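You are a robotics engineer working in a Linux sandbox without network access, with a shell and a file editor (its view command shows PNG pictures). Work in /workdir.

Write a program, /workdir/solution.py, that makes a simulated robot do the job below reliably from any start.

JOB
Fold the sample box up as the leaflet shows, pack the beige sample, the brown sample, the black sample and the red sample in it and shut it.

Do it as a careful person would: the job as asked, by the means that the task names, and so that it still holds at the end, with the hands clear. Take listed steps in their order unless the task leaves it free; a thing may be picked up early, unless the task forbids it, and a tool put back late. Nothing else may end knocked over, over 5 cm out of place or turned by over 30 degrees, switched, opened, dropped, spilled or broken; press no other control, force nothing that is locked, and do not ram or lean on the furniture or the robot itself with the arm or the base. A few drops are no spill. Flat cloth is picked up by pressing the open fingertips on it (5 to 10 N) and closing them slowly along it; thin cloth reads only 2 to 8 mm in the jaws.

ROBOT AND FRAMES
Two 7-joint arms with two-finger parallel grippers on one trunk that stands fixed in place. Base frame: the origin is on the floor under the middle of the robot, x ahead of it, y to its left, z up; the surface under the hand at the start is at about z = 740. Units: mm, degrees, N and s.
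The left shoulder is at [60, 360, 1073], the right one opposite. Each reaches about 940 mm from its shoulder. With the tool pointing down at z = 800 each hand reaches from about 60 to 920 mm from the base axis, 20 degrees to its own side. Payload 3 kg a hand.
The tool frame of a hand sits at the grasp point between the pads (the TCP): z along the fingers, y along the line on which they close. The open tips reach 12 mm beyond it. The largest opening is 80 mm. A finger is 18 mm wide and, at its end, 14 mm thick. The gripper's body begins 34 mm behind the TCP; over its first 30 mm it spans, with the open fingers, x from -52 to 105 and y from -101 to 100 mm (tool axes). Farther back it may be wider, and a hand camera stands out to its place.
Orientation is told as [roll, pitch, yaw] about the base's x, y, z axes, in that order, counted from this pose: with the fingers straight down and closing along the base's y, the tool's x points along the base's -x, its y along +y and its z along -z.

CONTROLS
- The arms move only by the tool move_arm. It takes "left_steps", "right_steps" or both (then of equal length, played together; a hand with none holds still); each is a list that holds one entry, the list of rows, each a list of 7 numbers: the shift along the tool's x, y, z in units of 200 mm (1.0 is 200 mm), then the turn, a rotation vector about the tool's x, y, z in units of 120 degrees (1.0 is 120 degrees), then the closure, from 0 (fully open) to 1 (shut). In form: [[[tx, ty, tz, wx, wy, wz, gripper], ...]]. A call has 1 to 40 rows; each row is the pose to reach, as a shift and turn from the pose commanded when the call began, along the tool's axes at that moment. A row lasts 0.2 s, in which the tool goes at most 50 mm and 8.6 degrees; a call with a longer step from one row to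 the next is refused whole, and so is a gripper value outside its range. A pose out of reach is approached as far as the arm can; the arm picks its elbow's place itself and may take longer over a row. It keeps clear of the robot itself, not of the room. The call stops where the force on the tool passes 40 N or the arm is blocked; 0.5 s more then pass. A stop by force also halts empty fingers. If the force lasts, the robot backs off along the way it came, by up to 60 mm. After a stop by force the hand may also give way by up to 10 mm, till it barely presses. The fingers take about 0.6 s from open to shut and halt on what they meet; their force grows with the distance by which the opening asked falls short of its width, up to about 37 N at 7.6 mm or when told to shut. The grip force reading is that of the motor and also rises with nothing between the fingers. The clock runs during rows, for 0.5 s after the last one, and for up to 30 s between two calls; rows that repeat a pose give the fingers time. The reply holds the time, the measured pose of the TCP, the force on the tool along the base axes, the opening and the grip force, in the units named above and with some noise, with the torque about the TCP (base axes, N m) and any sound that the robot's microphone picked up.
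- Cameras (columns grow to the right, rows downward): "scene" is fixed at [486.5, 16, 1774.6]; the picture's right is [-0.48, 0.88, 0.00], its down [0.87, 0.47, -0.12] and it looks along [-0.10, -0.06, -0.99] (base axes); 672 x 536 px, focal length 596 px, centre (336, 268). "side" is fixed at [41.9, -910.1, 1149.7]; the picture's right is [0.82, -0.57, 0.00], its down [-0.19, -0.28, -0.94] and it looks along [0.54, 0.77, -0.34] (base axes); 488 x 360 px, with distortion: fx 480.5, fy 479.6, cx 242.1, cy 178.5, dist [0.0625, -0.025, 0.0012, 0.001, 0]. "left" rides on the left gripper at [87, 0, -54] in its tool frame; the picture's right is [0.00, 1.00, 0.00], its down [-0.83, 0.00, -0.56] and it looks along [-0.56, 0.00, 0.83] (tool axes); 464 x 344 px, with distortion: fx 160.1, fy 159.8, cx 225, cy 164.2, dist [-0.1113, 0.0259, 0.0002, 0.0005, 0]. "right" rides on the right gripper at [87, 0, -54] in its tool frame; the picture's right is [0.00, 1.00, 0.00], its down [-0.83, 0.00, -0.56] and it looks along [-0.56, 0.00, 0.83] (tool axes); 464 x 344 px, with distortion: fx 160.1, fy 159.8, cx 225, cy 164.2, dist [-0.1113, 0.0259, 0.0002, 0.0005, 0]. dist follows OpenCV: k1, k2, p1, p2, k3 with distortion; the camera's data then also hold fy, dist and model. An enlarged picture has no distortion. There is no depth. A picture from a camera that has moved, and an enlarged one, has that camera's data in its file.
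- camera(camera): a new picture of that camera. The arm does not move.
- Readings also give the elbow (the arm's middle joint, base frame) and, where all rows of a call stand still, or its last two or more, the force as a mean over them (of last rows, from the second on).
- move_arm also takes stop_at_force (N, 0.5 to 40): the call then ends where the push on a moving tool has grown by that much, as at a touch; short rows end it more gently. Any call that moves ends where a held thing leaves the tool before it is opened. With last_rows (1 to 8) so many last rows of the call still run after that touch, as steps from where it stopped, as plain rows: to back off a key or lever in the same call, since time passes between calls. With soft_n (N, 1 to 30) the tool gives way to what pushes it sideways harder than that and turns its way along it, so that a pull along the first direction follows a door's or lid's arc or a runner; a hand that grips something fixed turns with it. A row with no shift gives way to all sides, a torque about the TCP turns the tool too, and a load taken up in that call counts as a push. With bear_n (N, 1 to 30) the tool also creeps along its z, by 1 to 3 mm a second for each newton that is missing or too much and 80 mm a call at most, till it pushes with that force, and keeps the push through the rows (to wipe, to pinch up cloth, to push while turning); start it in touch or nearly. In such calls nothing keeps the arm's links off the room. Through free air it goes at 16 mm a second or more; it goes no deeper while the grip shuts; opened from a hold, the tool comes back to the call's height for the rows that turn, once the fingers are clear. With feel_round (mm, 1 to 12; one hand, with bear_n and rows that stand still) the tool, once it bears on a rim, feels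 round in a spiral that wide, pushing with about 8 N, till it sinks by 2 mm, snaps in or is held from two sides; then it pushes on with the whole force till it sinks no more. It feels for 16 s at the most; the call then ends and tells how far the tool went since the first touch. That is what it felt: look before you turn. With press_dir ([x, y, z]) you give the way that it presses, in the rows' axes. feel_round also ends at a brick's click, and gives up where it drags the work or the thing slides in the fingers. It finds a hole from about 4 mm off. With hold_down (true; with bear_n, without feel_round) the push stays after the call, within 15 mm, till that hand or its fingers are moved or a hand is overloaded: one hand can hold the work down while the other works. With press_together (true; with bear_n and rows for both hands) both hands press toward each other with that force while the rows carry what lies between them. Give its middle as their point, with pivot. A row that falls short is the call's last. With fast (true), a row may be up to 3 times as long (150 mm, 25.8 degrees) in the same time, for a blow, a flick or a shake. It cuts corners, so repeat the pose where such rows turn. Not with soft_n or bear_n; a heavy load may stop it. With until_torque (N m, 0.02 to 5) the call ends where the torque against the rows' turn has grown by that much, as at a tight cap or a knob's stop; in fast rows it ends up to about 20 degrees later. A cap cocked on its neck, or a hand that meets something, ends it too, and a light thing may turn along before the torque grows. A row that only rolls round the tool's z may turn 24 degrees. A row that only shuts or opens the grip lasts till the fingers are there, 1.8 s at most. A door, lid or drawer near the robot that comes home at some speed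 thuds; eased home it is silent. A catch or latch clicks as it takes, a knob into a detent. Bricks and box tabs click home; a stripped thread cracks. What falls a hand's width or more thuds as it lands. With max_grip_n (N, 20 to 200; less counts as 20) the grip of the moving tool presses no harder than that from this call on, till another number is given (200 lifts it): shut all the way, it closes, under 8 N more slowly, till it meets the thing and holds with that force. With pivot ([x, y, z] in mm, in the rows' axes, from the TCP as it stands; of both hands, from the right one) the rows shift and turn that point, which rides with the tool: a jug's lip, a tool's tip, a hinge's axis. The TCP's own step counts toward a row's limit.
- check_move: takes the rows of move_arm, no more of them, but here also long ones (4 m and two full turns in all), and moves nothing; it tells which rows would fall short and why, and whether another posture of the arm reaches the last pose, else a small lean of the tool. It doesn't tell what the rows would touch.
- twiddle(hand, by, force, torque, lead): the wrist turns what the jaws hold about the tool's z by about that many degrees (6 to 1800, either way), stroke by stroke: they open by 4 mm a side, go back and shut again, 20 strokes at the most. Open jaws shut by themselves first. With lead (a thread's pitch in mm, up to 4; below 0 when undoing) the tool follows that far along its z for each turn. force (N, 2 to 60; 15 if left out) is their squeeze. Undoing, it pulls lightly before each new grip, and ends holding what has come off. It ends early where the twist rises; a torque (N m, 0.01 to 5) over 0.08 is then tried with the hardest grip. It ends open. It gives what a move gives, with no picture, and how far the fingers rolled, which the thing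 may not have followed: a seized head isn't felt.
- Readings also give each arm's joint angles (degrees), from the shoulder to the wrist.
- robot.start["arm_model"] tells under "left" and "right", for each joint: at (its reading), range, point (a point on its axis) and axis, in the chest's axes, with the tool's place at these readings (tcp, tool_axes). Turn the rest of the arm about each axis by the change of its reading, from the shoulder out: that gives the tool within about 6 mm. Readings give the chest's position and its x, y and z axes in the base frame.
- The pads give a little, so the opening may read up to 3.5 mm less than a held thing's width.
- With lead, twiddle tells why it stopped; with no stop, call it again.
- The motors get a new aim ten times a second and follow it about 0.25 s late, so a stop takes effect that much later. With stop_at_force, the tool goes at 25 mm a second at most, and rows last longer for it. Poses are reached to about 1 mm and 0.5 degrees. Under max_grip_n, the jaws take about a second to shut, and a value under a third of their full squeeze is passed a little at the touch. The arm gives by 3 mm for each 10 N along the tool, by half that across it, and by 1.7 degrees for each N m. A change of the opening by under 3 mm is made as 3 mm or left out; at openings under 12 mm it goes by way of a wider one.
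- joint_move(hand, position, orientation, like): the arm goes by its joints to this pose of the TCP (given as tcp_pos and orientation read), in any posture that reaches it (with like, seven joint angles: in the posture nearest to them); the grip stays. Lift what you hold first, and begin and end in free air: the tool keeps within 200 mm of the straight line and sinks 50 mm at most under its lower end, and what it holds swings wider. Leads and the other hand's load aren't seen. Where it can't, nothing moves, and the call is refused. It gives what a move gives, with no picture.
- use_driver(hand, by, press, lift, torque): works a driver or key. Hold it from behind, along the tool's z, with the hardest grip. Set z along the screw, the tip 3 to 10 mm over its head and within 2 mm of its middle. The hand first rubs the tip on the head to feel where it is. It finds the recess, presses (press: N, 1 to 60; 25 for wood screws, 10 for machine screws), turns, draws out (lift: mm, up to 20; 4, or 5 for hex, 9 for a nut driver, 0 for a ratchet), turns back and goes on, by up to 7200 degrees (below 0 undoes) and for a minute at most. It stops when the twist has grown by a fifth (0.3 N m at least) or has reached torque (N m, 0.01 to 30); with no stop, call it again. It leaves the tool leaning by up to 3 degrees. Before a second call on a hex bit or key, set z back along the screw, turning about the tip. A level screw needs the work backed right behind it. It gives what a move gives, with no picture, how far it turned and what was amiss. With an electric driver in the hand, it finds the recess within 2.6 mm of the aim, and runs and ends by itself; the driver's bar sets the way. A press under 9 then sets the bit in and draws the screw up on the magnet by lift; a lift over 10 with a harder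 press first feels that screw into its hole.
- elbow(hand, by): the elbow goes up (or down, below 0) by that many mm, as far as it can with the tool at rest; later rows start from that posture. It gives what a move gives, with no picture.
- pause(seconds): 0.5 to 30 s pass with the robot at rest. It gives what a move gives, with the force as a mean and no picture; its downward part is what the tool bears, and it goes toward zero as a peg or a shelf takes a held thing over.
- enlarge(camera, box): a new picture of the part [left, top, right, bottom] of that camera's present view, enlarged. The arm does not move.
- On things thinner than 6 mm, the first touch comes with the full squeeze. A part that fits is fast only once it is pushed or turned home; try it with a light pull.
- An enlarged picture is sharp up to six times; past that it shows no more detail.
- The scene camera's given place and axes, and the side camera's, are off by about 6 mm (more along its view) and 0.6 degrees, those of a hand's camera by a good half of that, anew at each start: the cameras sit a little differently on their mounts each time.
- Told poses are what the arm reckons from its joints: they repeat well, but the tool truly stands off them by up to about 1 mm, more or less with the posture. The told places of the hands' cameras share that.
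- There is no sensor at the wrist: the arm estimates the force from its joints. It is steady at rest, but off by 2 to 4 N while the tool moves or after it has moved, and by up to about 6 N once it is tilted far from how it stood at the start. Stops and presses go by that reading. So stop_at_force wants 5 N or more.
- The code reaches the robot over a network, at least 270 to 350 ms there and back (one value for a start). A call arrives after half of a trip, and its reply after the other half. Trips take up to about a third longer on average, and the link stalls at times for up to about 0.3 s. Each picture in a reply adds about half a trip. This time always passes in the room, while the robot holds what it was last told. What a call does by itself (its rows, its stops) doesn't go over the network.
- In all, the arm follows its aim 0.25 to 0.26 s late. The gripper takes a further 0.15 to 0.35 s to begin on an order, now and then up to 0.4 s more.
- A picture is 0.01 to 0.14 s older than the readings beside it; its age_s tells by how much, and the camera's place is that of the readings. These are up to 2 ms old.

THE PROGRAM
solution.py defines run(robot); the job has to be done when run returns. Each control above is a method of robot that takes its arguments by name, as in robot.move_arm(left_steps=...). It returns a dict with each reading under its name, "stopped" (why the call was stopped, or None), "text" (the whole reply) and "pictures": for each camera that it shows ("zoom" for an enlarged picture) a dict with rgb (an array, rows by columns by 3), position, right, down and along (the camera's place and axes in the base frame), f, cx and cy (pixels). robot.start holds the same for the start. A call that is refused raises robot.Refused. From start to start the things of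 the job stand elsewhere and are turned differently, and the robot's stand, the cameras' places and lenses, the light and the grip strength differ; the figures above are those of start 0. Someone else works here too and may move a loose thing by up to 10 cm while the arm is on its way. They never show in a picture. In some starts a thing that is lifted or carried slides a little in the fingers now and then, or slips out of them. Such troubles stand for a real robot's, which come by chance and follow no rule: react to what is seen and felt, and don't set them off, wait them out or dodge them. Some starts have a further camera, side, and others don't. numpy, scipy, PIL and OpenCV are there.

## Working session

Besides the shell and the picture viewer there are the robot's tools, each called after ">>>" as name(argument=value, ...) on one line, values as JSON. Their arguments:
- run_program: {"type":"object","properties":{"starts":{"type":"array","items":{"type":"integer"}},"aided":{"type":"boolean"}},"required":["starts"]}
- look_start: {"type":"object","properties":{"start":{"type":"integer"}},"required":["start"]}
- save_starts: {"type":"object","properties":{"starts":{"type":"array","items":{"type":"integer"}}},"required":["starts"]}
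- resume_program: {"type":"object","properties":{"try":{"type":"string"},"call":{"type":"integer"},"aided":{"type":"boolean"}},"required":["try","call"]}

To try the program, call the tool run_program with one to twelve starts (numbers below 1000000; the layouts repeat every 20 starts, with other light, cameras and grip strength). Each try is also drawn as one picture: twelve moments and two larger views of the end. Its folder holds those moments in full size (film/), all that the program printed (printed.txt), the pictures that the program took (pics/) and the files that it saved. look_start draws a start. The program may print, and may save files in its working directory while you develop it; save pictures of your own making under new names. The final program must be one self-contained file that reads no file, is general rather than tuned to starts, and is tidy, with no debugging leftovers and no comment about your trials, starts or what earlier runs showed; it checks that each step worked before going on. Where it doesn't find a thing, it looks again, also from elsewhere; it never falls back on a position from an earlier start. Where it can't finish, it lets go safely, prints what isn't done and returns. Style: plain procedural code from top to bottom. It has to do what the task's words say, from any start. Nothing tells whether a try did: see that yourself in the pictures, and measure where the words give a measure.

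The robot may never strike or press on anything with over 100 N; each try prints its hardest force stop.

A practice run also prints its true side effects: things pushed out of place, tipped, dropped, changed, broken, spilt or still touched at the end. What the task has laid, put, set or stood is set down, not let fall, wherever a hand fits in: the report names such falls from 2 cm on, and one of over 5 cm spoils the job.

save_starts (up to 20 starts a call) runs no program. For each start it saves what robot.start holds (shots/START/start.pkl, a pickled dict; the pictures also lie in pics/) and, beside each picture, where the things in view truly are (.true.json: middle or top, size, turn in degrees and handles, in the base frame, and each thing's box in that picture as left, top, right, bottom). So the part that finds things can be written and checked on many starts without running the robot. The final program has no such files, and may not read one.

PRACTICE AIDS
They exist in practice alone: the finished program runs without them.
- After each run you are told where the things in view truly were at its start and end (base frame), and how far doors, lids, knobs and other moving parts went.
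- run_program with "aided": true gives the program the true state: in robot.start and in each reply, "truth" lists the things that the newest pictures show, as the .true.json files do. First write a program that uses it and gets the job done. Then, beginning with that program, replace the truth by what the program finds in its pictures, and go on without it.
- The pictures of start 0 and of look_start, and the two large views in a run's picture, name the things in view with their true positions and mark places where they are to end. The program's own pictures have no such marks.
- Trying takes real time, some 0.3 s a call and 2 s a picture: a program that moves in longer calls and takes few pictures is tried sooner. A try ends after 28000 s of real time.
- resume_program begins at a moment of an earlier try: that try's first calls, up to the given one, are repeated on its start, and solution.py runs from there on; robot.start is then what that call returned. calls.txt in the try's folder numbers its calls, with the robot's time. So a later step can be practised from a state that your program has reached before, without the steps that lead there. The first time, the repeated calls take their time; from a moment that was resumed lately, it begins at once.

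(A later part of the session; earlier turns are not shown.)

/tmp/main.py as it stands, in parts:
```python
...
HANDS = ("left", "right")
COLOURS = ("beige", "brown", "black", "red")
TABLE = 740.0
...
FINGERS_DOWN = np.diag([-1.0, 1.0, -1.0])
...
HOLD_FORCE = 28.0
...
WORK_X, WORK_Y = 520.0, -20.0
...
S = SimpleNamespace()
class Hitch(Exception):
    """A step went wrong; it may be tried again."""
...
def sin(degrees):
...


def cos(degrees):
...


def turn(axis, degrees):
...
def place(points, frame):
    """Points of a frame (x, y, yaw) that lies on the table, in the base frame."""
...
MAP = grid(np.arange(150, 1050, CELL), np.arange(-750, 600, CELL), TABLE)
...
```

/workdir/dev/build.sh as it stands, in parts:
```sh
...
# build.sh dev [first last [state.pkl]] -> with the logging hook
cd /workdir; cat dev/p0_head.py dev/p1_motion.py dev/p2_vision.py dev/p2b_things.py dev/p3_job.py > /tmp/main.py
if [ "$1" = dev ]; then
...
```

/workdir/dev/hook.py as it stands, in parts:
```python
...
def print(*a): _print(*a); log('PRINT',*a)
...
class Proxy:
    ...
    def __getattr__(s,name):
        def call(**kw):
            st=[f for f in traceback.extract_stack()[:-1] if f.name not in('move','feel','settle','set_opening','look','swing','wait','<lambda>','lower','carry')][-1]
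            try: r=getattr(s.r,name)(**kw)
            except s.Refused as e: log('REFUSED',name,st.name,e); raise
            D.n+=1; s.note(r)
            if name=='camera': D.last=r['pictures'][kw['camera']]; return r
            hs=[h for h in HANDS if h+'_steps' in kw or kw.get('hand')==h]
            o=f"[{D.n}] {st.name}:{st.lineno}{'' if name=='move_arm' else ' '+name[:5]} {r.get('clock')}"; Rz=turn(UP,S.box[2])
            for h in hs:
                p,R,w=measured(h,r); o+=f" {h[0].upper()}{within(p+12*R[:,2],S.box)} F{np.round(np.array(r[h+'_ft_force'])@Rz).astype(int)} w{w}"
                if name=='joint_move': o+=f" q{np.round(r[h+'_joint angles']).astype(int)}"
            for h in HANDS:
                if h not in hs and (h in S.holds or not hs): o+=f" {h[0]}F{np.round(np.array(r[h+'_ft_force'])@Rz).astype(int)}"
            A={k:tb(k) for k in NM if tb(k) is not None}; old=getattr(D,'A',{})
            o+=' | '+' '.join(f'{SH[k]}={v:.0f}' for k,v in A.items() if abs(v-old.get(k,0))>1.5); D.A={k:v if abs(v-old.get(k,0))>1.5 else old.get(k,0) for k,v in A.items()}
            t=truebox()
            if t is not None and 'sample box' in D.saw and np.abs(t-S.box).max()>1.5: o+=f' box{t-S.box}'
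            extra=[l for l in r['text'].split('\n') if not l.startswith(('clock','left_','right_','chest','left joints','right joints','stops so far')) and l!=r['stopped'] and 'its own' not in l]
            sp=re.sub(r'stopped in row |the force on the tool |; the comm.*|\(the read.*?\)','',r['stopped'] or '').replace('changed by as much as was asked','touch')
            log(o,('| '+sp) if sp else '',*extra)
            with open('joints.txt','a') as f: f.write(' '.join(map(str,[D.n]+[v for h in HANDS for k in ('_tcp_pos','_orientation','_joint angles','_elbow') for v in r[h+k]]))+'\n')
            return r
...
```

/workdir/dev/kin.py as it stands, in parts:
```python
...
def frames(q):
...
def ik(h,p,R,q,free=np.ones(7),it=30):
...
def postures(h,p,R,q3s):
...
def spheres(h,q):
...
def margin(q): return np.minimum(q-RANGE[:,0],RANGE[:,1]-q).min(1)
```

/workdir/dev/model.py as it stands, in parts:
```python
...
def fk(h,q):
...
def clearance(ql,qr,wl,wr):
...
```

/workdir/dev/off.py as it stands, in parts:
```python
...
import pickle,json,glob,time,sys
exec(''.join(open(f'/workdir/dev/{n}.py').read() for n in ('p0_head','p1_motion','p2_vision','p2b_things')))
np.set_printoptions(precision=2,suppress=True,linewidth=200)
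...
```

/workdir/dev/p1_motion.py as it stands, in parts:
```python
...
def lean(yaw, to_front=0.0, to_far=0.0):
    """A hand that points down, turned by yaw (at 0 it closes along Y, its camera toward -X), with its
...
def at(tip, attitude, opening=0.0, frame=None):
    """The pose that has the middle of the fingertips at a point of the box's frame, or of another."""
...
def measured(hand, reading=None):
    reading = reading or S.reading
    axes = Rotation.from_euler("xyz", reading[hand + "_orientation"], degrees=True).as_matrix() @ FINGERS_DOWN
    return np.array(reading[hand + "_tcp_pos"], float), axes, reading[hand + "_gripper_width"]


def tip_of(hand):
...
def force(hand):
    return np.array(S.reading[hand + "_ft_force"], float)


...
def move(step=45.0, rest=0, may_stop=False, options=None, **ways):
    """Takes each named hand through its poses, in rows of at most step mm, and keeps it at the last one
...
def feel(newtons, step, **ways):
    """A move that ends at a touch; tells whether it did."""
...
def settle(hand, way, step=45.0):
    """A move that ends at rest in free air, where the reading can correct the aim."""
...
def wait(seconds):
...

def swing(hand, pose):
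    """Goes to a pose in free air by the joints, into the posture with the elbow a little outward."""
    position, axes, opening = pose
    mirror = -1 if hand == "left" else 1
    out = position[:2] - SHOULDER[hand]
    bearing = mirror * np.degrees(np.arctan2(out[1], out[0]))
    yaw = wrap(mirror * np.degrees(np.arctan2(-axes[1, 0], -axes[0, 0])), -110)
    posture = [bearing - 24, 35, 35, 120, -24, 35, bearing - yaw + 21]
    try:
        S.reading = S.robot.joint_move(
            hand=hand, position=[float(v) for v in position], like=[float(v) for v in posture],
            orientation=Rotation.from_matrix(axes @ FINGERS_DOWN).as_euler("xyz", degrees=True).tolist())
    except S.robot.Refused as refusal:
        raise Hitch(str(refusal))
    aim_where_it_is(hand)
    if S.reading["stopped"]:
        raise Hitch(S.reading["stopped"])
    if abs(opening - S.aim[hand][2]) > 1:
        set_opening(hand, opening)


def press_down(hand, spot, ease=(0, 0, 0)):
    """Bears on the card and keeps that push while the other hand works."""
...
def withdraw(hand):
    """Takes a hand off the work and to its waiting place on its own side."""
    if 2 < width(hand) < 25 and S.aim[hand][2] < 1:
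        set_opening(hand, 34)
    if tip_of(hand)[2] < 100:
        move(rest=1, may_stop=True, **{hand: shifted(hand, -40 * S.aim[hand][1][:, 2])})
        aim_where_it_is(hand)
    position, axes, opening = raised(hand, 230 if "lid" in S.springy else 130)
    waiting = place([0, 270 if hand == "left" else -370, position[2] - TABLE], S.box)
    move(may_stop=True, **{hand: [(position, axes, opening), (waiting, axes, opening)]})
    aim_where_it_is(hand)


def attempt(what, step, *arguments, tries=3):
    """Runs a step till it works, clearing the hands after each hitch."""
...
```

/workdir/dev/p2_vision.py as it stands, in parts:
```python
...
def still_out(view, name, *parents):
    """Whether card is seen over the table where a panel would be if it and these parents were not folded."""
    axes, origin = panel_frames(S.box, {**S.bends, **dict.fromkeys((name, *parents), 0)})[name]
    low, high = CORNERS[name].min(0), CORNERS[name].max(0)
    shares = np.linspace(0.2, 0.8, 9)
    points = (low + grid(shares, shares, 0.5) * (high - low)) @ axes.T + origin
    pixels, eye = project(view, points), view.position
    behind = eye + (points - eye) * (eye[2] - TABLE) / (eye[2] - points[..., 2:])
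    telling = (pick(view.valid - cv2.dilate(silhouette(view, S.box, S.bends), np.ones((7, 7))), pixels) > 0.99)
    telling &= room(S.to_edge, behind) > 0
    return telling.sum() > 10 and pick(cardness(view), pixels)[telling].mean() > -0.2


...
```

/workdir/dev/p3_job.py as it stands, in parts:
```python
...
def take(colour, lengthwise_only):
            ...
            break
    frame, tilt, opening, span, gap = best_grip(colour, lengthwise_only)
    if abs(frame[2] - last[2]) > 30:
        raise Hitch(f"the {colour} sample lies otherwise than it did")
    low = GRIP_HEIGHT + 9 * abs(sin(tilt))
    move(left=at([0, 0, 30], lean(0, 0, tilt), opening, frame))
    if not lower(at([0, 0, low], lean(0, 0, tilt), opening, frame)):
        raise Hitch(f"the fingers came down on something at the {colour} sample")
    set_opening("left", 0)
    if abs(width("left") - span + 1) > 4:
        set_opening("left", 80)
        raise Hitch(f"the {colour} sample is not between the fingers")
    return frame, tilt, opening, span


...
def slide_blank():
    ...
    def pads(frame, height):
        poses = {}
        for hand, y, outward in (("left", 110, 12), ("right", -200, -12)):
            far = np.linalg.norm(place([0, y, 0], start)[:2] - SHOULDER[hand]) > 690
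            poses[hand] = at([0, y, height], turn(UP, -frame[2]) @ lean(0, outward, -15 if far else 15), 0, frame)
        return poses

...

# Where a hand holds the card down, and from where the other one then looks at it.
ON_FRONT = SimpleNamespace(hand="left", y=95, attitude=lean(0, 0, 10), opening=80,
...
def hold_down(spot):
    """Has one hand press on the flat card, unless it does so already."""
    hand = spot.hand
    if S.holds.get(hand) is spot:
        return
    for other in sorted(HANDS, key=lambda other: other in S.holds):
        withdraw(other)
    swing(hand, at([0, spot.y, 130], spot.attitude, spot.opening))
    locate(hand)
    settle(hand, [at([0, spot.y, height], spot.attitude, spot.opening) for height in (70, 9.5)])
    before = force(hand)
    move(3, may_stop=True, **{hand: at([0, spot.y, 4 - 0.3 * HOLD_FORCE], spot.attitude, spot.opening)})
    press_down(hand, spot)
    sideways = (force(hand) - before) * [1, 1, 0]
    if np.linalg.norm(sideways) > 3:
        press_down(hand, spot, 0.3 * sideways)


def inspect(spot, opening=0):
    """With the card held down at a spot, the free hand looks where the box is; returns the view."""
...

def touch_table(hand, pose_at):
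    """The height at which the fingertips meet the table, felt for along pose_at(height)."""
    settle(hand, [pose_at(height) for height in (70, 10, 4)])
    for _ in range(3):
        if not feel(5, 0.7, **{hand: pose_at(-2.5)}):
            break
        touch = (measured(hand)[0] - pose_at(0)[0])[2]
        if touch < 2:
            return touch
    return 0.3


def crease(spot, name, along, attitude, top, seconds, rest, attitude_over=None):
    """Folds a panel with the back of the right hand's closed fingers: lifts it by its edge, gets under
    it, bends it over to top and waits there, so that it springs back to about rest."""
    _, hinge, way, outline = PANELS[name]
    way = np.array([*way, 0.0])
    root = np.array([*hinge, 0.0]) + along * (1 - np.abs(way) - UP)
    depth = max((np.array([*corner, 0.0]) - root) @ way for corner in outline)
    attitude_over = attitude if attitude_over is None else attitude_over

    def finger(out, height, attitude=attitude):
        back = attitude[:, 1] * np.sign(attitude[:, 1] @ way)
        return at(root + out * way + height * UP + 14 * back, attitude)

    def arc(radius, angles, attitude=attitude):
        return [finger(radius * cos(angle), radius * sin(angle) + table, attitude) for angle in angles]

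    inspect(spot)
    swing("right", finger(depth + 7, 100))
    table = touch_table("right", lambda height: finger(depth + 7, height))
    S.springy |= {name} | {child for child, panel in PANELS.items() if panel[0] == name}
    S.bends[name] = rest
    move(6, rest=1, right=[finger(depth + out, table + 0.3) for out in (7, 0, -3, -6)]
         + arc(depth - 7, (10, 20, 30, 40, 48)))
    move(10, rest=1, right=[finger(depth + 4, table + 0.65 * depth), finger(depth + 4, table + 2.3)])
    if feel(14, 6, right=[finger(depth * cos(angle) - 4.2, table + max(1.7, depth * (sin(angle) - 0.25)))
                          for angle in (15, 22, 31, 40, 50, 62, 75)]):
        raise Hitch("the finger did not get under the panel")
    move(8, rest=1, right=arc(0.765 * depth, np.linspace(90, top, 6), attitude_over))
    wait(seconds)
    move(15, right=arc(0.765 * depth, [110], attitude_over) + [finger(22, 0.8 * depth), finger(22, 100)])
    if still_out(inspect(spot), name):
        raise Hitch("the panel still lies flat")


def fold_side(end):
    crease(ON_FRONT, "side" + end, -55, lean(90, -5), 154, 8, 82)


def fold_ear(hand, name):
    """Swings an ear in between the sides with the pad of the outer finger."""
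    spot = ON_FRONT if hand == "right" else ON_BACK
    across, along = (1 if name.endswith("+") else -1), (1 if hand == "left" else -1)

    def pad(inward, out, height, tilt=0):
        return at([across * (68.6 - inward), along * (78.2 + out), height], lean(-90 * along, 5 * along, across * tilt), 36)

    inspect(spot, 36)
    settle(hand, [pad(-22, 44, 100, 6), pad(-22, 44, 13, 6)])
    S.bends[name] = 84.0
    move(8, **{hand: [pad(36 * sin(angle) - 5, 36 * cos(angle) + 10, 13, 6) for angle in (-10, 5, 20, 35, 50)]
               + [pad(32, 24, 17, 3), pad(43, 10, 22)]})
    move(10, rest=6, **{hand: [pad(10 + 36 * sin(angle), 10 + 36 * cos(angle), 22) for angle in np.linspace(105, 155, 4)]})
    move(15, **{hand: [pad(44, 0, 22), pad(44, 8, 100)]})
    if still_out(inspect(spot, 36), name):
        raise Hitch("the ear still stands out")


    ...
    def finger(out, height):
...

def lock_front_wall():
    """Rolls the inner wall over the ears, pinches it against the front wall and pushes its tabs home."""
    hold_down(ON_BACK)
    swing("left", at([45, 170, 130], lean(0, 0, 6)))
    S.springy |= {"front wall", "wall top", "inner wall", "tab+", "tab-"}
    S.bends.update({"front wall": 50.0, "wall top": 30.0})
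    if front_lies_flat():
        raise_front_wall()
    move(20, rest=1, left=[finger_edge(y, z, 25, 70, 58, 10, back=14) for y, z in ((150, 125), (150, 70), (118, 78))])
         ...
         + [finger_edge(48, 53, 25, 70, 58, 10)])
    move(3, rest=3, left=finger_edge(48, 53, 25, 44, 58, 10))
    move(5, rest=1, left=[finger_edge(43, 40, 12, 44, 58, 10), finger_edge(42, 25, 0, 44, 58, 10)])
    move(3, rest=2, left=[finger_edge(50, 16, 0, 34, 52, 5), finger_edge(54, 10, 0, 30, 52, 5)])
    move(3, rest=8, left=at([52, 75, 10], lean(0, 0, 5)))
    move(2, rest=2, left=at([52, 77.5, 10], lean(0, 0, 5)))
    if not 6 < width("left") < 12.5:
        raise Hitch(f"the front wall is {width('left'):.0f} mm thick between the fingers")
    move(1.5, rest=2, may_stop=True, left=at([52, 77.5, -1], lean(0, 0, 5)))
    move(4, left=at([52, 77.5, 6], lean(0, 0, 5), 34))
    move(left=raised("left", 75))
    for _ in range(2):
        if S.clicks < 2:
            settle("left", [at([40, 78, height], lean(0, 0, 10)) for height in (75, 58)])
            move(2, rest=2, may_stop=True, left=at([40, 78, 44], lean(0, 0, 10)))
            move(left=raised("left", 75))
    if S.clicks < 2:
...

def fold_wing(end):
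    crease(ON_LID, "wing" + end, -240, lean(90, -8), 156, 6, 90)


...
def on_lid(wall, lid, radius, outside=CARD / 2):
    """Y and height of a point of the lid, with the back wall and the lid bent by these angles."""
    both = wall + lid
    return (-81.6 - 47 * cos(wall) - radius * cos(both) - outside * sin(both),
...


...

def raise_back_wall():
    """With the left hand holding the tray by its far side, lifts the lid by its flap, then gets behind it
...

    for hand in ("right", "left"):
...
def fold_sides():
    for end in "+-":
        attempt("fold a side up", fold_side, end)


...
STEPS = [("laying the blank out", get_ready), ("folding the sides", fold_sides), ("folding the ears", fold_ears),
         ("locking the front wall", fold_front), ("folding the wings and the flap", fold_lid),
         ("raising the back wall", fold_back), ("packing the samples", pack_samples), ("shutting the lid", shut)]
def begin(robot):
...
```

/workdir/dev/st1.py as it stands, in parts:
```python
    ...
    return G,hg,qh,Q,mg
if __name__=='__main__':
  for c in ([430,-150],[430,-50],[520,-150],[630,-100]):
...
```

View /tmp/v.png

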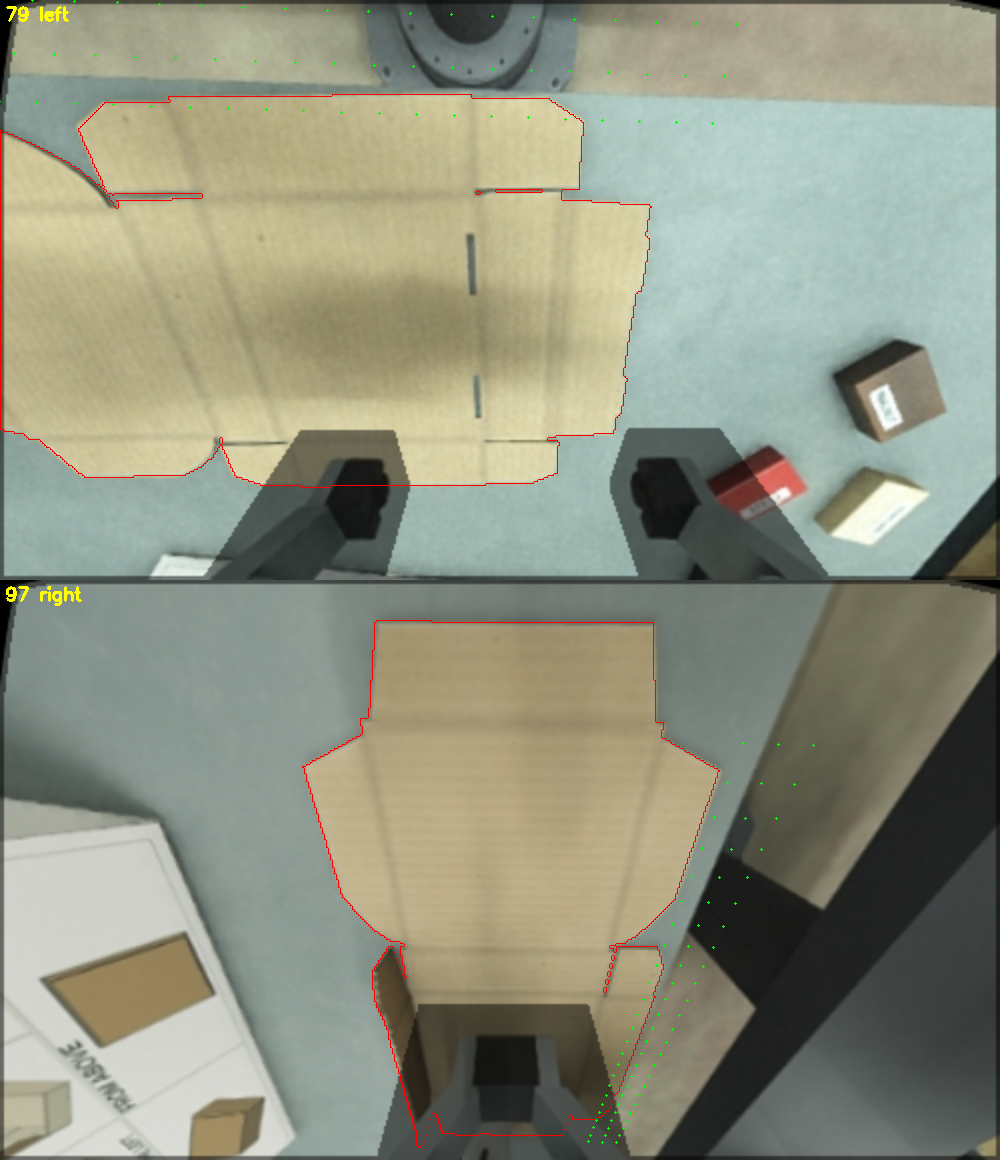

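```bash
cd /workdir && python3 - <<'E'
p='dev/p1_motion.py'; s=open(p).read()
s=s.replace('''    waiting = place([0, 270 if hand == "left" else -370, position[2] - TABLE], S.box)
''','''    waiting = np.array([np.clip(S.box[0], 470, 560), 270 if hand == "left" else -420, position[2]])
''')
open(p,'w').write(s)
p='dev/p3_job.py'; s=open(p).read()
s=s.replace('(("left", 110, 12), ("right", -200, -12))','(("left", 40, 12), ("right", -220, -12))')
s=s.replace('''    """The height at which the fingertips meet the table, felt for along pose_at(height)."""''','''    """The height at which the fingertips meet the table, felt for along pose_at(height); beyond the
    table's edge, the height at which they would."""''')
s=s.replace('''            return touch
    return 0.3''','''            return touch
    return 1.2''')
s=s.replace('''    swing("right", finger(depth + 7, 100))
    table =''','''    swing("right", finger(depth + 7, 100))
    unloaded = force("right")
    table =''')
s=s.replace('''    wait(seconds)
    move(15, right=arc(0.765 * depth, [110], attitude_over) + [finger(22, 0.8 * depth), finger(22, 100)])
    if still_out(inspect(spot), name):
        raise Hitch("the panel still lies flat")''','''    wait(seconds)
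    push = np.linalg.norm(force("right") - unloaded)
    move(15, right=arc(0.765 * depth, [110], attitude_over) + [finger(22, 0.8 * depth), finger(22, 100)])
    if push < 4 or still_out(inspect(spot), name):
        raise Hitch("the finger missed the panel")''')
s=s.replace('''    if feel(14, 6, right=[finger(depth * cos(angle) - 4.2, table + max(1.7, depth * (sin(angle) - 0.25)))
                          for angle in (15, 22, 31, 40, 50, 62, 75)]):
        raise Hitch("the finger did not get under the panel")
''','''    under = [finger(depth * cos(angle) - 4.2, table + max(1.7, depth * (sin(angle) - 0.25)))
             for angle in (15, 22, 31, 40, 50, 62, 75)]
    if feel(14, 6, right=under[:4]):
        raise Hitch("the finger did not get under the panel")
    move(6, right=under[4:])
''')
s=s.replace('''        return at([across * (68.6 - inward), along * (78.2 + out), height], lean(-90 * along, 5 * along, across * tilt), 36)

    inspect(spot, 36)
    settle(hand, [pad(-22, 44, 100, 6), pad(-22, 44, 13, 6)])
    S.bends[name] = 84.0
    move(8, **{hand: [pad(36 * sin(angle) - 5, 36 * cos(angle) + 10, 13, 6) for angle in (-10, 5, 20, 35, 50)]''','''        return at([across * (63.6 - inward), along * (78.2 + out), height], lean(-90 * along, 5 * along, across * tilt), 46)

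    inspect(spot, 46)
    settle(hand, [pad(-33, 44, 100, 6), pad(-33, 44, 13, 6)])
    S.bends[name] = 84.0
    move(8, **{hand: [pad(36 * sin(angle) - 5, 36 * cos(angle) + 10, 13, 6) for angle in (-10, 5, 20, 35, 50)]''')
s=s.replace("if still_out(inspect(spot, 36), name):","if still_out(inspect(spot, 46), name):")
s=s.replace('''    move(1.5, rest=2, may_stop=True, left=at([52, 77.5, -1], lean(0, 0, 5)))''','''    move(1.5, rest=2, may_stop=True, left=at([52, 77.5, 1], lean(0, 0, 5)))''')
open(p,'w').write(s)
p='dev/p2_vision.py'; s=open(p).read()
s=s.replace("np.linspace(0.2, 0.8, 9)","np.linspace(0.15, 0.85, 12)")
open(p,'w').write(s)
E
cat > dev/dry.py <<'E'
# kinematic dry run of the job with a fake robot
import sys; sys.path.insert(0,'/workdir/dev')
import kin,model,traceback
src=''.join(open(f'/workdir/dev/{n}.py').read() for n in ('p0_head','p1_motion','p2_vision','p2b_things','p3_job'))
exec(compile(src,'main','exec'))
np.set_printoptions(precision=0,suppress=True,linewidth=200)
class Refused(Exception): pass
class Fake:
    Refused=Refused
    def __init__(s):
        s.q={'left':np.array([20.6,-1.5,5.7,133.4,.2,48,26.3]),'right':np.array([5,5.8,1.1,116.7,-.1,57.4,6.2])}; s.w={h:80. for h in HANDS}; s.worst={}; s.start=s.read(); s.t=0; s.held=None
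    def read(s):
        r={'stopped':None,'text':'click click'}
        for h in HANDS:
            p,R=model.fk(h,s.q[h]); w=s.w[h]
            if w<1: w=s.thick(h)
            r.update({h+'_tcp_pos':p,h+'_orientation':Rotation.from_matrix(R@FINGERS_DOWN).as_euler('xyz',degrees=True),h+'_gripper_width':w,h+'_ft_force':[0,0,getattr(s,'f',0)]})
        return r
    def thick(s,h):
        n=[f.name for f in traceback.extract_stack()]
        return 9 if 'lock_front_wall' in n and S.aim[h][0][2]<790 else 2.6 if 'raise_back_wall' in n else 65 if 'pack' in n else 0
    def note(s,err=0,hs=HANDS):
        st=[f for f in traceback.extract_stack() if f.filename=='main' and f.name not in('move','feel','settle','set_opening','swing','wait','<lambda>','lower','carry','press_down','touch_table')][-1]
        c=model.clearance(s.q['left'],s.q['right'],s.w['left'],s.w['right']); k=(st.name,st.lineno); W=s.worst.setdefault(k,{})
        def keep(n,v,x):
            if n not in W or v<W[n][0]: W[n]=(v,x)
        keep('gap',c[0],c[1]); keep('err',-err,'')
        for h in hs:
            keep('lim',kin.margin(s.q[h][None])[0],(h[0],s.q[h].round())); keep('q6',abs(s.q[h][5]),h[0])
            Sp=model.spheres(h,s.q[h]); Sp=Sp[Sp[:,4]>2]; keep('trunk',(np.hypot(Sp[:,0],np.maximum(np.abs(Sp[:,1])-100,0))-Sp[:,3]-130).min(),h[0])
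    def move_arm(s,**kw):
        hs=[h for h in HANDS if h+'_steps' in kw]; base={h:S.aim[h] for h in hs}; s.f=0
        for i in range(len(kw[hs[0]+'_steps'][0])):
            err=0
            for h in hs:
                row=np.array(kw[h+'_steps'][0][i]); p=base[h][0]+base[h][1]@row[:3]*200; R=base[h][1]@turn(row[3:6],120)
                q,e=kin.ik(h,p,R,s.q[h][None],it=8); s.q[h]=q[0]; s.w[h]=80*(1-row[6]); err=max(err,e[0])
            if i%2==0 or i==len(kw[hs[0]+'_steps'][0])-1: s.note(err,hs)
            s.t+=.2
        s.t+=.9; return s.read()
    def joint_move(s,hand,position,orientation,like):
        R=Rotation.from_euler('xyz',orientation,degrees=True).as_matrix()@FINGERS_DOWN
        Q,e=kin.postures(hand,np.array(position),R,np.arange(-60,91,3.)); Q2,e2=kin.ik(hand,np.array(position),R,np.array([like]),it=60); Q=np.vstack([Q,Q2]); e=np.r_[e,e2]
        d=np.linalg.norm(Q-like,axis=1)+1000*np.maximum(e-1,0); i=d.argmin(); s.q[hand]=Q[i]; s.note(e[i],[hand]); s.t+=2.5; return s.read()
    def pause(s,seconds): s.f=10; s.t+=seconds; return s.read()
def locate(hand): return None
def look(hand): return None
_n=[0]
def still_out(v,name,*a):
    if a: _n[0]+=1; return _n[0]%2==1
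    return False
def likeliest_bend(v,n,a): return 41 if n=='back wall' else 92
def see_samples(*a): return set(COLOURS)
def look_for_samples(*a): pass
def report(F,tag):
    for k,W in F.worst.items():
        o=[f'{n}={W[n][0]:.0f} {W[n][1]}' for n,lim in (('gap',6),('err',-2),('lim',3),('q6',8)) if W[n][0]<lim]
        if o: print(tag,k,*o)
def job(x,first=1,last=7,y=WORK_Y,yaw=0):
    F=Fake(); begin(F); S.box=np.array([x,y,yaw],float); S.work=S.box.copy(); S.to_leaflet=S.to_edge=np.full(MAP.shape[:2],500.)
    S.samples={c:np.array(p,float) for c,p in zip(COLOURS,((480,280,10),(600,290,50),(700,300,100),(550,390,140)))}
    for n,step in STEPS[first:last+1]:
        try: step()
        except (GiveUp,Hitch) as e: print('gave up',e)
    report(F,x); return F
if __name__=='__main__':
    for x in map(int,sys.argv[1:]): print(job(x).t)
E
time python3 dev/dry.py 360 420
```

```text
360 ('withdraw', 244) lim=1 ('r', array([  8., -21.,   3., 173.,  19.,  28., -97.]))
360 ('inspect', 874) lim=1 ('r', array([  8., -21.,   3., 173.,  19.,  28., -97.]))
360 ('crease', 911) err=-29  lim=1 ('r', array([ 57.,  -9.,   9., 173.,  17.,  12., -40.]))
360 ('crease', 913) err=-2  lim=0 ('r', array([ -14.,   19.,   26.,  163., -164.,    2.,   85.])) q6=2 r
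360 ('crease', 916) lim=0 ('r', array([ -14.,   22.,   25.,  162., -164.,    4.,   83.])) q6=0 r
360 ('crease', 918) lim=1 ('r', array([ -14.,   21.,   25.,  162., -163.,    3.,   83.])) q6=1 r
360 ('crease', 921) lim=1 ('r', array([ -14.,   21.,   24.,  161., -163.,    2.,   82.])) q6=0 r
360 ('crease', 923) lim=1 ('r', array([ -13.,   18.,   24.,  160., -163.,   -2.,   82.])) q6=0 r
360 ('crease', 924) gap=3 Lhand-Rhand4 lim=0 ('r', array([  -7.,   22.,   16.,  151., -164.,   -7.,   82.])) q6=0 r
360 ('crease', 927) lim=1 ('r', array([  -8.,   20.,   18.,  153., -163.,   -7.,   82.])) q6=0 r
360 ('fold_ear', 945) err=-53  lim=0 ('r', array([ 33., -13.,  23., 174.,  25.,   7., -58.])) q6=7 l
360 ('fold_ear', 947) lim=2 ('r', array([ 31.,  19.,  23., 172.,  28., -19., -66.])) q6=1 r
360 ('fold_ear', 949) gap=2 Lhand-Rhand4 q6=2 r
360 ('fold_ear', 950) q6=2 r
360 ('straighten_sides', 959) q6=2 l
360 ('straighten_sides', 960) q6=0 l
360 ('straighten_sides', 961) q6=1 l
360 ('raise_front_wall', 989) q6=3 l
360 ('raise_front_wall', 990) q6=0 l
360 ('raise_back_wall', 1074) q6=4 l
360 ('raise_back_wall', 1075) q6=4 l
360 ('raise_back_wall', 1085) gap=-27 L5-Rhand
360 ('raise_back_wall', 1086) gap=-14 L5-Rhand
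360 ('raise_back_wall', 1093) lim=1 ('r', array([-100.,   45.,   89.,  173.,  -24.,   15.,  -75.])) q6=0 r
360 ('raise_back_wall', 1094) lim=1 ('r', array([-100.,   45.,   85.,  173.,  -25.,   15.,  -77.])) q6=3 r
360 ('raise_back_wall', 1097) q6=4 l
360 ('raise_back_wall', 1098) q6=0 l
360 ('pack', 1118) q6=3 l
360 ('shut_lid', 1145) q6=7 r
360 ('shut_lid', 1147) gap=0 L5-R5
360 ('shut_lid', 1148) gap=-3 L5-R5 q6=5 r
360 ('shut_lid', 1149) gap=-46 L5-R5
360 ('shut_lid', 1150) gap=-53 L5-R5 q6=1 r
360 ('shut_lid', 1152) gap=-45 L5-R5
360 ('shut_lid', 1153) q6=1 r
360 ('shut_lid', 1156) q6=5 r
556.4999999999922
420 ('hold_down', 859) q6=8 r
420 ('hold_down', 861) q6=7 r
420 ('hold_down', 862) q6=7 r
420 ('crease', 911) err=-39  lim=0 ('r', array([ -86.,  -24.,   87.,  165., -114.,  -33.,   30.]))
420 ('crease', 913) err=-2  lim=0 ('r', array([-125.,  -31.,  131.,  171.,  -68.,  -33.,  -15.])) q6=5 r
420 ('crease', 916) lim=1 ('r', array([-131.,  -30.,  137.,  172.,  -62.,  -32.,  -21.])) q6=0 r
420 ('crease', 918) lim=2 ('r', array([-135.,  -19.,  136.,  172.,  -74.,  -22.,  -15.])) q6=0 r
420 ('crease', 921) q6=2 r
420 ('crease', 923) q6=0 r
420 ('crease', 924) gap=3 Lhand-Rhand4 q6=3 r
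420 ('crease', 927) q6=2 r
420 ('fold_ear', 945) q6=7 r
420 ('fold_ear', 947) q6=0 r
420 ('fold_ear', 949) gap=2 Lhand-Rhand4 q6=6 r
420 ('fold_ear', 950) q6=7 r
420 ('straighten_sides', 959) q6=3 l
420 ('straighten_sides', 960) q6=3 l
420 ('straighten_sides', 961) q6=4 l
420 ('raise_front_wall', 989) q6=2 l
420 ('raise_front_wall', 990) q6=2 l
420 ('raise_back_wall', 1074) q6=3 l
420 ('raise_back_wall', 1075) q6=3 l
420 ('raise_back_wall', 1080) q6=6 r
420 ('raise_back_wall', 1081) q6=6 r
420 ('raise_back_wall', 1085) gap=0 L5-Rhand q6=8 r
420 ('raise_back_wall', 1093) q6=1 r
420 ('raise_back_wall', 1094) q6=1 r
420 ('raise_back_wall', 1097) q6=3 l
420 ('raise_back_wall', 1098) q6=6 l
420 ('pack', 1118) q6=7 l
420 ('shut_lid', 1145) q6=3 r
420 ('shut_lid', 1148) q6=2 r
420 ('shut_lid', 1150) q6=0 r
420 ('shut_lid', 1152) q6=8 l
420 ('shut_lid', 1153) q6=0 r
420 ('shut_lid', 1156) q6=6 r
554.2999999999921
real	0m8.701s
user	0m8.650s
sys	0m0.090s
```

```bash
cd /workdir && time python3 dev/dry.py 470 520 580 650
```

```text
470 ('hold_down', 861) q6=8 r
470 ('hold_down', 862) q6=8 r
470 ('crease', 911) lim=0 ('r', array([ -14.,  -17.,   45.,  174.,   54.,   24., -112.]))
470 ('crease', 913) gap=1 L5-R5 lim=2 ('r', array([ -16.,   -5.,   46.,  172.,   57.,   13., -116.])) q6=1 r
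470 ('crease', 916) gap=-3 L5-R5 q6=0 r
470 ('crease', 918) gap=-5 L5-R5 q6=0 r
470 ('crease', 921) gap=-6 L5-R5 q6=0 r
470 ('crease', 923) gap=2 L5-R5 q6=1 r
470 ('crease', 924) gap=2 L5-R5 q6=3 r
470 ('crease', 927) lim=2 ('r', array([   4.,  -11.,   19.,  172.,   37.,   18., -102.])) q6=3 r
470 ('fold_ear', 945) q6=2 l
470 ('fold_ear', 947) q6=0 r
470 ('fold_ear', 949) gap=2 Lhand-Rhand4
470 ('straighten_sides', 959) q6=8 l
470 ('raise_back_wall', 1085) gap=4 L5-Rhand
470 ('raise_back_wall', 1093) q6=4 r
470 ('raise_back_wall', 1094) q6=7 r
470 ('shut_lid', 1141) q6=4 l
470 ('shut_lid', 1142) q6=2 l
470 ('shut_lid', 1145) q6=8 r
470 ('shut_lid', 1147) q6=3 l
470 ('shut_lid', 1148) q6=7 r
470 ('shut_lid', 1150) q6=5 r
470 ('shut_lid', 1152) q6=7 l
470 ('shut_lid', 1153) q6=6 r
553.6999999999922
520 ('crease', 913) gap=-5 L5-R5 q6=1 r
520 ('crease', 916) gap=-6 L5-R5 q6=1 r
520 ('crease', 918) gap=-5 L5-R5 q6=1 r
520 ('crease', 921) gap=-6 L5-R5 q6=0 r
520 ('crease', 923) gap=3 L5-R5 q6=4 r
520 ('crease', 924) gap=-5 L5-R5
520 ('crease', 927) gap=0 L5-R5 q6=7 r
520 ('fold_ear', 945) q6=1 r
520 ('fold_ear', 947) q6=0 r
520 ('fold_ear', 949) gap=2 Lhand-Rhand4
520 ('raise_back_wall', 1085) gap=6 L5-Rhand
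520 ('shut_lid', 1141) q6=6 l
520 ('shut_lid', 1142) q6=5 l
520 ('shut_lid', 1147) q6=6 l
552.499999999992
580 ('crease', 913) q6=1 r
580 ('crease', 916) q6=2 r
580 ('crease', 918) q6=2 r
580 ('crease', 921) q6=3 r
580 ('crease', 923) q6=7 r
580 ('crease', 924) gap=3 Lhand-Rhand4
580 ('fold_ear', 945) q6=6 r
580 ('fold_ear', 947) q6=7 r
580 ('fold_ear', 949) gap=2 Lhand-Rhand4
580 ('raise_back_wall', 1085) gap=3 L5-Rhand
552.499999999992
650 ('crease', 924) gap=3 Lhand-Rhand4
650 ('fold_ear', 949) gap=2 Lhand-Rhand4
650 ('raise_back_wall', 1085) gap=-1 L5-Rhand
553.0999999999922
real	0m14.546s
user	0m14.319s
sys	0m0.203s
```

```bash
cd /workdir && cat > /tmp/seed.py <<'E'
import sys; sys.path.insert(0,'/workdir/dev')
import numpy as np, kin, model
from scipy.spatial.transform import Rotation
exec(open('/workdir/dev/p0_head.py').read())
def posture(hand,pose,flare):
    """Rough joint angles that reach a pose with the elbow swung outward by flare."""
    mirror=np.diag([1,-1 if hand=='left' else 1,1])
    position,axes=mirror@pose[0]-[60,-360,1073],mirror@pose[1]@mirror
    flange=position-207*axes[:,2]; wrist=flange
    for _ in range(4):
        reach=min(np.linalg.norm(wrist),715); way=wrist/np.linalg.norm(wrist)
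        at_shoulder=np.degrees(np.arccos((326.6**2+reach**2-392.8**2)/(2*326.6*reach)))
        bend=206.8-np.degrees(np.arccos((326.6**2+392.8**2-reach**2)/(2*326.6*392.8)))
        upper=turn(way,flare)@Rotation.from_euler('ZY',[np.arctan2(way[1],way[0]),np.arccos(way[2])-np.radians(at_shoulder+14.6)]).as_matrix()
        fore=upper@turn([0,1,0],bend)
        out=np.cross(np.cross(fore[:,2],axes[:,2]),axes[:,2]); 
        out=np.cross(axes[:,2],fore[:,1]); out/=np.linalg.norm(out)
        wrist=flange-88*out*np.sign(out@way)
    return upper,bend,fore,wrist
np.set_printoptions(precision=0,suppress=True,linewidth=200)
for q in ([5,5.8,1.1,116.7,-.1,57.4,6.2],[-4,20,34,133,-14,29,-52],[42,-10,27,173,28,13,-47]):
    F=model.frames(np.array(q,float)); print(q,[F[k][:3,3]-[60,-360,1073] for k in (3,5)],F[3][:3,2],F[4][:3,2].round(2)*100)
    p,R=model.fk('right',q); u,b,f,w=posture('right',(p,R),0); print(Rotation.from_matrix(u).as_euler('ZYZ',degrees=True),b,f[:,2]*100,w)
E
python3 /tmp/seed.py
```

```text
[5, 5.8, 1.1, 116.7, -0.1, 57.4, 6.2] [array([113.,  12., 306.]), array([480.,  51., 169.])] [ 0. -1. -0.] [ 84.   9. -54.]
[6. 6. 0.] 116.75054921411935 [ 84.   9. -54.] [479.  51. 169.]
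[-4, 20, 34, 133, -14, 29, -52] [array([175.,  34., 274.]), array([382., 209., -11.])] [ 0. -1. -0.] [ 36.  38. -85.]
[31. 16.  0.] 133.36612763403923 [ 43.  26. -86.] [373. 221. -10.]
[42, -10, 27, 173, 28, 13, -47] [array([-12.,  40., 324.]), array([ 81., 202., -22.])] [ 1. -0.  0.] [ 17.  23. -96.]
[-119.   10.  180.] 174.17516122683713 [ 13.  23. -96.] [103. 183. -23.]
```

```bash
cd /workdir && python3 - <<'E'
p='dev/p1_motion.py'; s=open(p).read()
s=s.replace('''def swing(hand, pose):
    """Goes to a pose in free air by the joints, into the posture with the elbow a little outward."""''','''FLARE = {"left": 35, "right": 35}


def swing(hand, pose):
    """Goes to a pose in free air by the joints, into the posture with the elbow a little outward."""
    flare = FLARE[hand]''')
s=s.replace("posture = [bearing - 24, 35, 35, 120, -24, 35, bearing - yaw + 21]","posture = [bearing - 0.7 * flare, 35, flare, 120, -0.7 * flare, 35, bearing - yaw + 0.6 * flare]")
open(p,'w').write(s)
E
cat > /tmp/scan.py <<'E'
exec(open('/workdir/dev/dry.py').read().split("if __name__")[0])
import itertools
def phase(fn,x,y,fl,fr,pre=None):
    FLARE.update(left=fl,right=fr)
    F=Fake(); begin(F); S.box=np.array([x,y,0],float); S.to_leaflet=S.to_edge=np.full(MAP.shape[:2],500.)
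    if pre: pre()
    F.worst={}
    fn(); W=[w for k,w in F.worst.items() if k[0] not in('withdraw',)]
    m=lambda n,f=lambda w:True:min([w[n] for w in W if n in w and f(w)],key=lambda a:a[0])
    g=m('gap',lambda w:'hand-Rhand' not in w['gap'][1]) if any('hand-Rhand' not in w['gap'][1] for w in W) else (99,'')
    return f"{g[0]:4.0f}/{m('lim')[0]:3.0f}/{-m('err')[0]:2.0f}"
E
cat > /tmp/s1.py <<'E'
exec(open('/tmp/scan.py').read())
for x,y in ((360,-20),(420,-20),(420,50),(470,-20),(470,50),(520,-20),(600,-20)):
    print(x,y)
    for fl in (0,35,70):
        print('  L',fl,*[phase(lambda:fold_wing('-'),x,y,fl,fr) for fr in (-70,-35,0,35,70,100)])
E
time python3 /tmp/s1.py
```

```text
360 -20
  L 0   61/  0/29   81/  0/29   81/  0/29   81/  0/29   81/  0/29   81/  0/29
  L 35   61/  0/29   81/  0/29   81/  0/29   81/  0/29   81/  0/29   81/  0/29
  L 70   61/  0/29   81/  0/29   81/  0/29   81/  0/29   81/  0/29   81/  0/29
420 -20
  L 0   47/  0/39   47/  0/39   47/  0/39   47/  0/39   47/  0/39   47/  0/39
  L 35   62/  0/39   81/  0/39   81/  0/39   81/  0/39   81/  0/39   81/  0/39
  L 70   62/  0/39   81/  0/39   81/  0/39   81/  0/39   81/  0/39   81/  0/39
420 50
  L 0  -69/  0/ 0  -69/  0/ 0  -69/  0/ 0  -69/  0/ 0  -69/  0/ 0   21/  0/ 0
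  L 35   -2/  0/ 0   -2/  0/ 0   -2/  0/ 0   -2/  0/ 0   -2/  0/ 0   81/  0/ 0
  L 70   -2/  0/ 0   -2/  0/ 0   -2/  0/ 0   -2/  0/ 0   -2/  0/ 0   81/  0/ 0
470 -20
  L 0  -16/  0/20  -57/  0/ 0  -57/  0/ 0  -57/  0/ 0   36/  3/ 0   36/  3/ 0
  L 35   65/  0/20   -6/  0/ 0   -6/  0/ 0   -6/  0/ 0   81/  3/ 0   81/  3/ 0
  L 70   65/  0/20   81/  0/ 0   81/  0/ 0   81/  0/ 0   81/  3/ 0   81/  3/ 0
470 50
  L 0  -74/  0/98  -74/  1/ 0  -76/  1/ 0  -77/  2/ 0   18/  7/ 0   18/  7/ 0
  L 35  -20/  0/98  -14/  1/ 0  -15/  1/ 0  -14/  2/ 0   81/  7/ 0   81/  7/ 0
  L 70  -20/  0/98    8/  1/ 0   15/  1/ 0   17/  2/ 0   81/  7/ 0   81/  7/ 0
520 -20
  L 0  -64/  9/ 0  -65/  5/ 0  -64/  5/ 0  -48/  6/ 0   31/ 10/ 0   31/ 11/ 0
  L 35  -19/  9/ 0  -19/  5/ 0  -19/  5/ 0   -6/  6/ 0   81/ 10/ 0   81/ 11/ 0
  L 70  -11/  9/ 0    2/  5/ 0   10/  5/ 0   25/  6/ 0   81/ 10/ 0   81/ 11/ 0
600 -20
  L 0  -68/ 23/ 0  -57/ 20/ 0  -46/ 19/ 0   -5/ 19/ 0   25/ 22/ 0   25/ 25/ 0
  L 35  -35/ 23/ 0  -28/ 20/ 0  -13/ 19/ 0   81/ 19/ 0   81/ 22/ 0   81/ 25/ 0
  L 70  -13/ 23/ 0   -6/ 20/ 0    9/ 19/ 0   81/ 19/ 0   81/ 22/ 0   81/ 24/ 0
real	0m40.127s
user	0m39.995s
sys	0m0.189s
```

```bash
cd /workdir && python3 - <<'E'
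p='dev/p3_job.py'; s=open(p).read()
a=s.index('# Where a hand holds the card down'); b=s.index('def touch_table(')
s=s[:a]+'''# Where a hand holds the card down, and from where the other one, which works, looks at it.
ON_FRONT = SimpleNamespace(hand="left", point=(0, 95), attitude=lean(0, 0, 10), opening=80,
                           worker="right", viewpoint=((0, -200, 150), lean(90)))
ON_BACK = SimpleNamespace(hand="right", point=(0, -100), attitude=lean(180, 0, -10), opening=80,
                          worker="left", viewpoint=((0, 115, 130), lean(-90)))
ON_LID_END = SimpleNamespace(hand="right", point=(20, -268), attitude=lean(90, -17), opening=0,
                             worker="left", viewpoint=((0, -110, 150), lean(-90, 8)))
ON_LID = SimpleNamespace(hand="left", point=(0, -165), attitude=lean(-90, 15), opening=0,
                         worker="right", viewpoint=((40, -280, 140), lean(90, -8)))


def hold_down(spot):
    """Has one hand press on the flat card, unless it does so already."""
    def fingers(height):
        return at([*spot.point, height], spot.attitude, spot.opening)

    hand = spot.hand
    if S.holds.get(hand) is spot:
        return
    for other in sorted(HANDS, key=lambda other: other in S.holds):
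        withdraw(other)
    swing(hand, fingers(130))
    locate(hand)
    settle(hand, [fingers(70), fingers(9.5)])
    before = force(hand)
    move(3, may_stop=True, **{hand: fingers(4 - 0.3 * HOLD_FORCE)})
    press_down(hand, spot)
    sideways = (force(hand) - before) * [1, 1, 0]
    if np.linalg.norm(sideways) > 3:
        press_down(hand, spot, 0.3 * sideways)


def inspect(spot, opening=0):
    """With the card held down at a spot, the other hand looks where the box is; returns the view."""
    hold_down(spot)
    pose = at(*spot.viewpoint, opening)
    if np.linalg.norm(pose[0] - S.aim[spot.worker][0]) > 15:
        swing(spot.worker, pose)
    view = locate(spot.worker)
    if np.linalg.norm(tip_of(spot.hand)[:2] - spot.point) > 9:
        raise Hitch("the card has moved under the holding hand")
    return view


'''+s[b:]
a=s.index('def crease('); b=s.index('def fold_side(')
c=s[a:b].replace('"right"','hand').replace("the back of the right hand's closed fingers","the back of the closed fingers")
import re
c=c.replace("    inspect(spot)\n    swing","    hand = spot.worker\n    inspect(spot)\n    swing")
s=s[:a]+c+s[b:]
s=s.replace('''def fold_wing(end):
    crease(ON_LID, "wing" + end, -240, lean(90, -8), 156, 6, 90)
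''','''def fold_near_wing():
    crease(ON_LID_END, "wing-", -216, lean(-90, 8), 156, 6, 90)


def fold_far_wing():
    crease(ON_LID, "wing+", -240, lean(90, -8), 156, 6, 90)
''')
s=s.replace('''    for end in "+-":
        attempt("fold a wing", fold_wing, end)
''','''    attempt("fold the near wing", fold_near_wing)
    attempt("fold the far wing", fold_far_wing)
''')
open(p,'w').write(s)
E
grep -n "right=" dev/p3_job.py | sed -n 1,40p; grep -n '\*\*{' dev/p3_job.py dev/p1_motion.py
```

```text
10:             right=at([x, -200, 335], lean(0, 0, tilt), 80, BASE))
296:    move(6, rest=1, right=[finger(depth + out, table + 0.3) for out in (7, 0, -3, -6)]
298:    move(10, rest=1, right=[finger(depth + 4, table + 0.65 * depth), finger(depth + 4, table + 2.3)])
301:    if feel(14, 6, right=under[:4]):
303:    move(6, right=under[4:])
304:    move(8, rest=1, right=arc(0.765 * depth, np.linspace(90, top, 6), attitude_over))
307:    move(15, right=arc(0.765 * depth, [110], attitude_over) + [finger(22, 0.8 * depth), finger(22, 100)])
469:        move(20, rest=10, right=[at_flap(0.72 * both, 0.28 * both, min(45, both - 16)) for both in range(10, 81, 10)])
470:        move(25, rest=1, right=[at_flap(0.8 * both, 0.2 * both, min(45, both - 14)) for both in range(70, 19, -10)])
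472:        move(25, right=[at_flap(16, 4, 6, 50, 70), at_flap(16, 4, 6, 0, 90), at([0, -330, 150], lean(135))])
477:    move(12, rest=25, right=behind_lid(way))
478:    move(25, right=behind_lid([(70, 18, 85, 40), (55, 14, 115, 40), (38, 10, 130, 40)])
528:    move(right=from_behind(-260, 110, 35))
529:    move(10, rest=1, right=behind_lid([(40, 6, 132, 35), (55, 10, 132, 32), (70, 15, 130, 28), (84, 24, 128, 25),
532:    move(8, rest=1, right=behind_lid([(89, 68, 90, 25)]))
535:         right=behind_lid([(89, 73, 90, 25), (89, 79, 90, 25)]))
537:    feel(25, 4, right=behind_lid([(90, 84, 90, 20), (90, 97, 90, 15)]))
540:    move(15, right=raised("right", 80))
dev/p3_job.py:193:    move(**{hand: raised(hand, 110) for hand in HANDS})
dev/p3_job.py:206:        move(rest=1, may_stop=True, options={"bear_n": 12}, **{hand: [poses[hand] for poses in way] for hand in HANDS})
dev/p3_job.py:208:        move(rest=1, **{hand: raised(hand, 110) for hand in HANDS})
dev/p3_job.py:241:    move(3, may_stop=True, **{hand: fingers(4 - 0.3 * HOLD_FORCE)})
dev/p3_job.py:265:        if not feel(5, 0.7, **{hand: pose_at(-2.5)}):
dev/p3_job.py:327:    move(8, **{hand: [pad(36 * sin(angle) - 5, 36 * cos(angle) + 10, 13, 6) for angle in (-10, 5, 20, 35, 50)]
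dev/p3_job.py:329:    move(10, rest=6, **{hand: [pad(10 + 36 * sin(angle), 10 + 36 * cos(angle), 22) for angle in np.linspace(105, 155, 4)]})
dev/p3_job.py:330:    move(15, **{hand: [pad(44, 0, 22), pad(44, 8, 100)]})
dev/p1_motion.py:102:    move(step, rest=2, **{hand: way})
dev/p1_motion.py:111:    move(**{hand: shifted(hand, opening=opening)})
dev/p1_motion.py:142:    move(rest=3, options={"bear_n": HOLD_FORCE, "hold_down": True, "press_dir": down}, **{hand: shifted(hand, ease)})
dev/p1_motion.py:151:        move(rest=1, may_stop=True, **{hand: shifted(hand, -40 * S.aim[hand][1][:, 2])})
dev/p1_motion.py:155:    move(may_stop=True, **{hand: [(position, axes, opening), (waiting, axes, opening)]})
```

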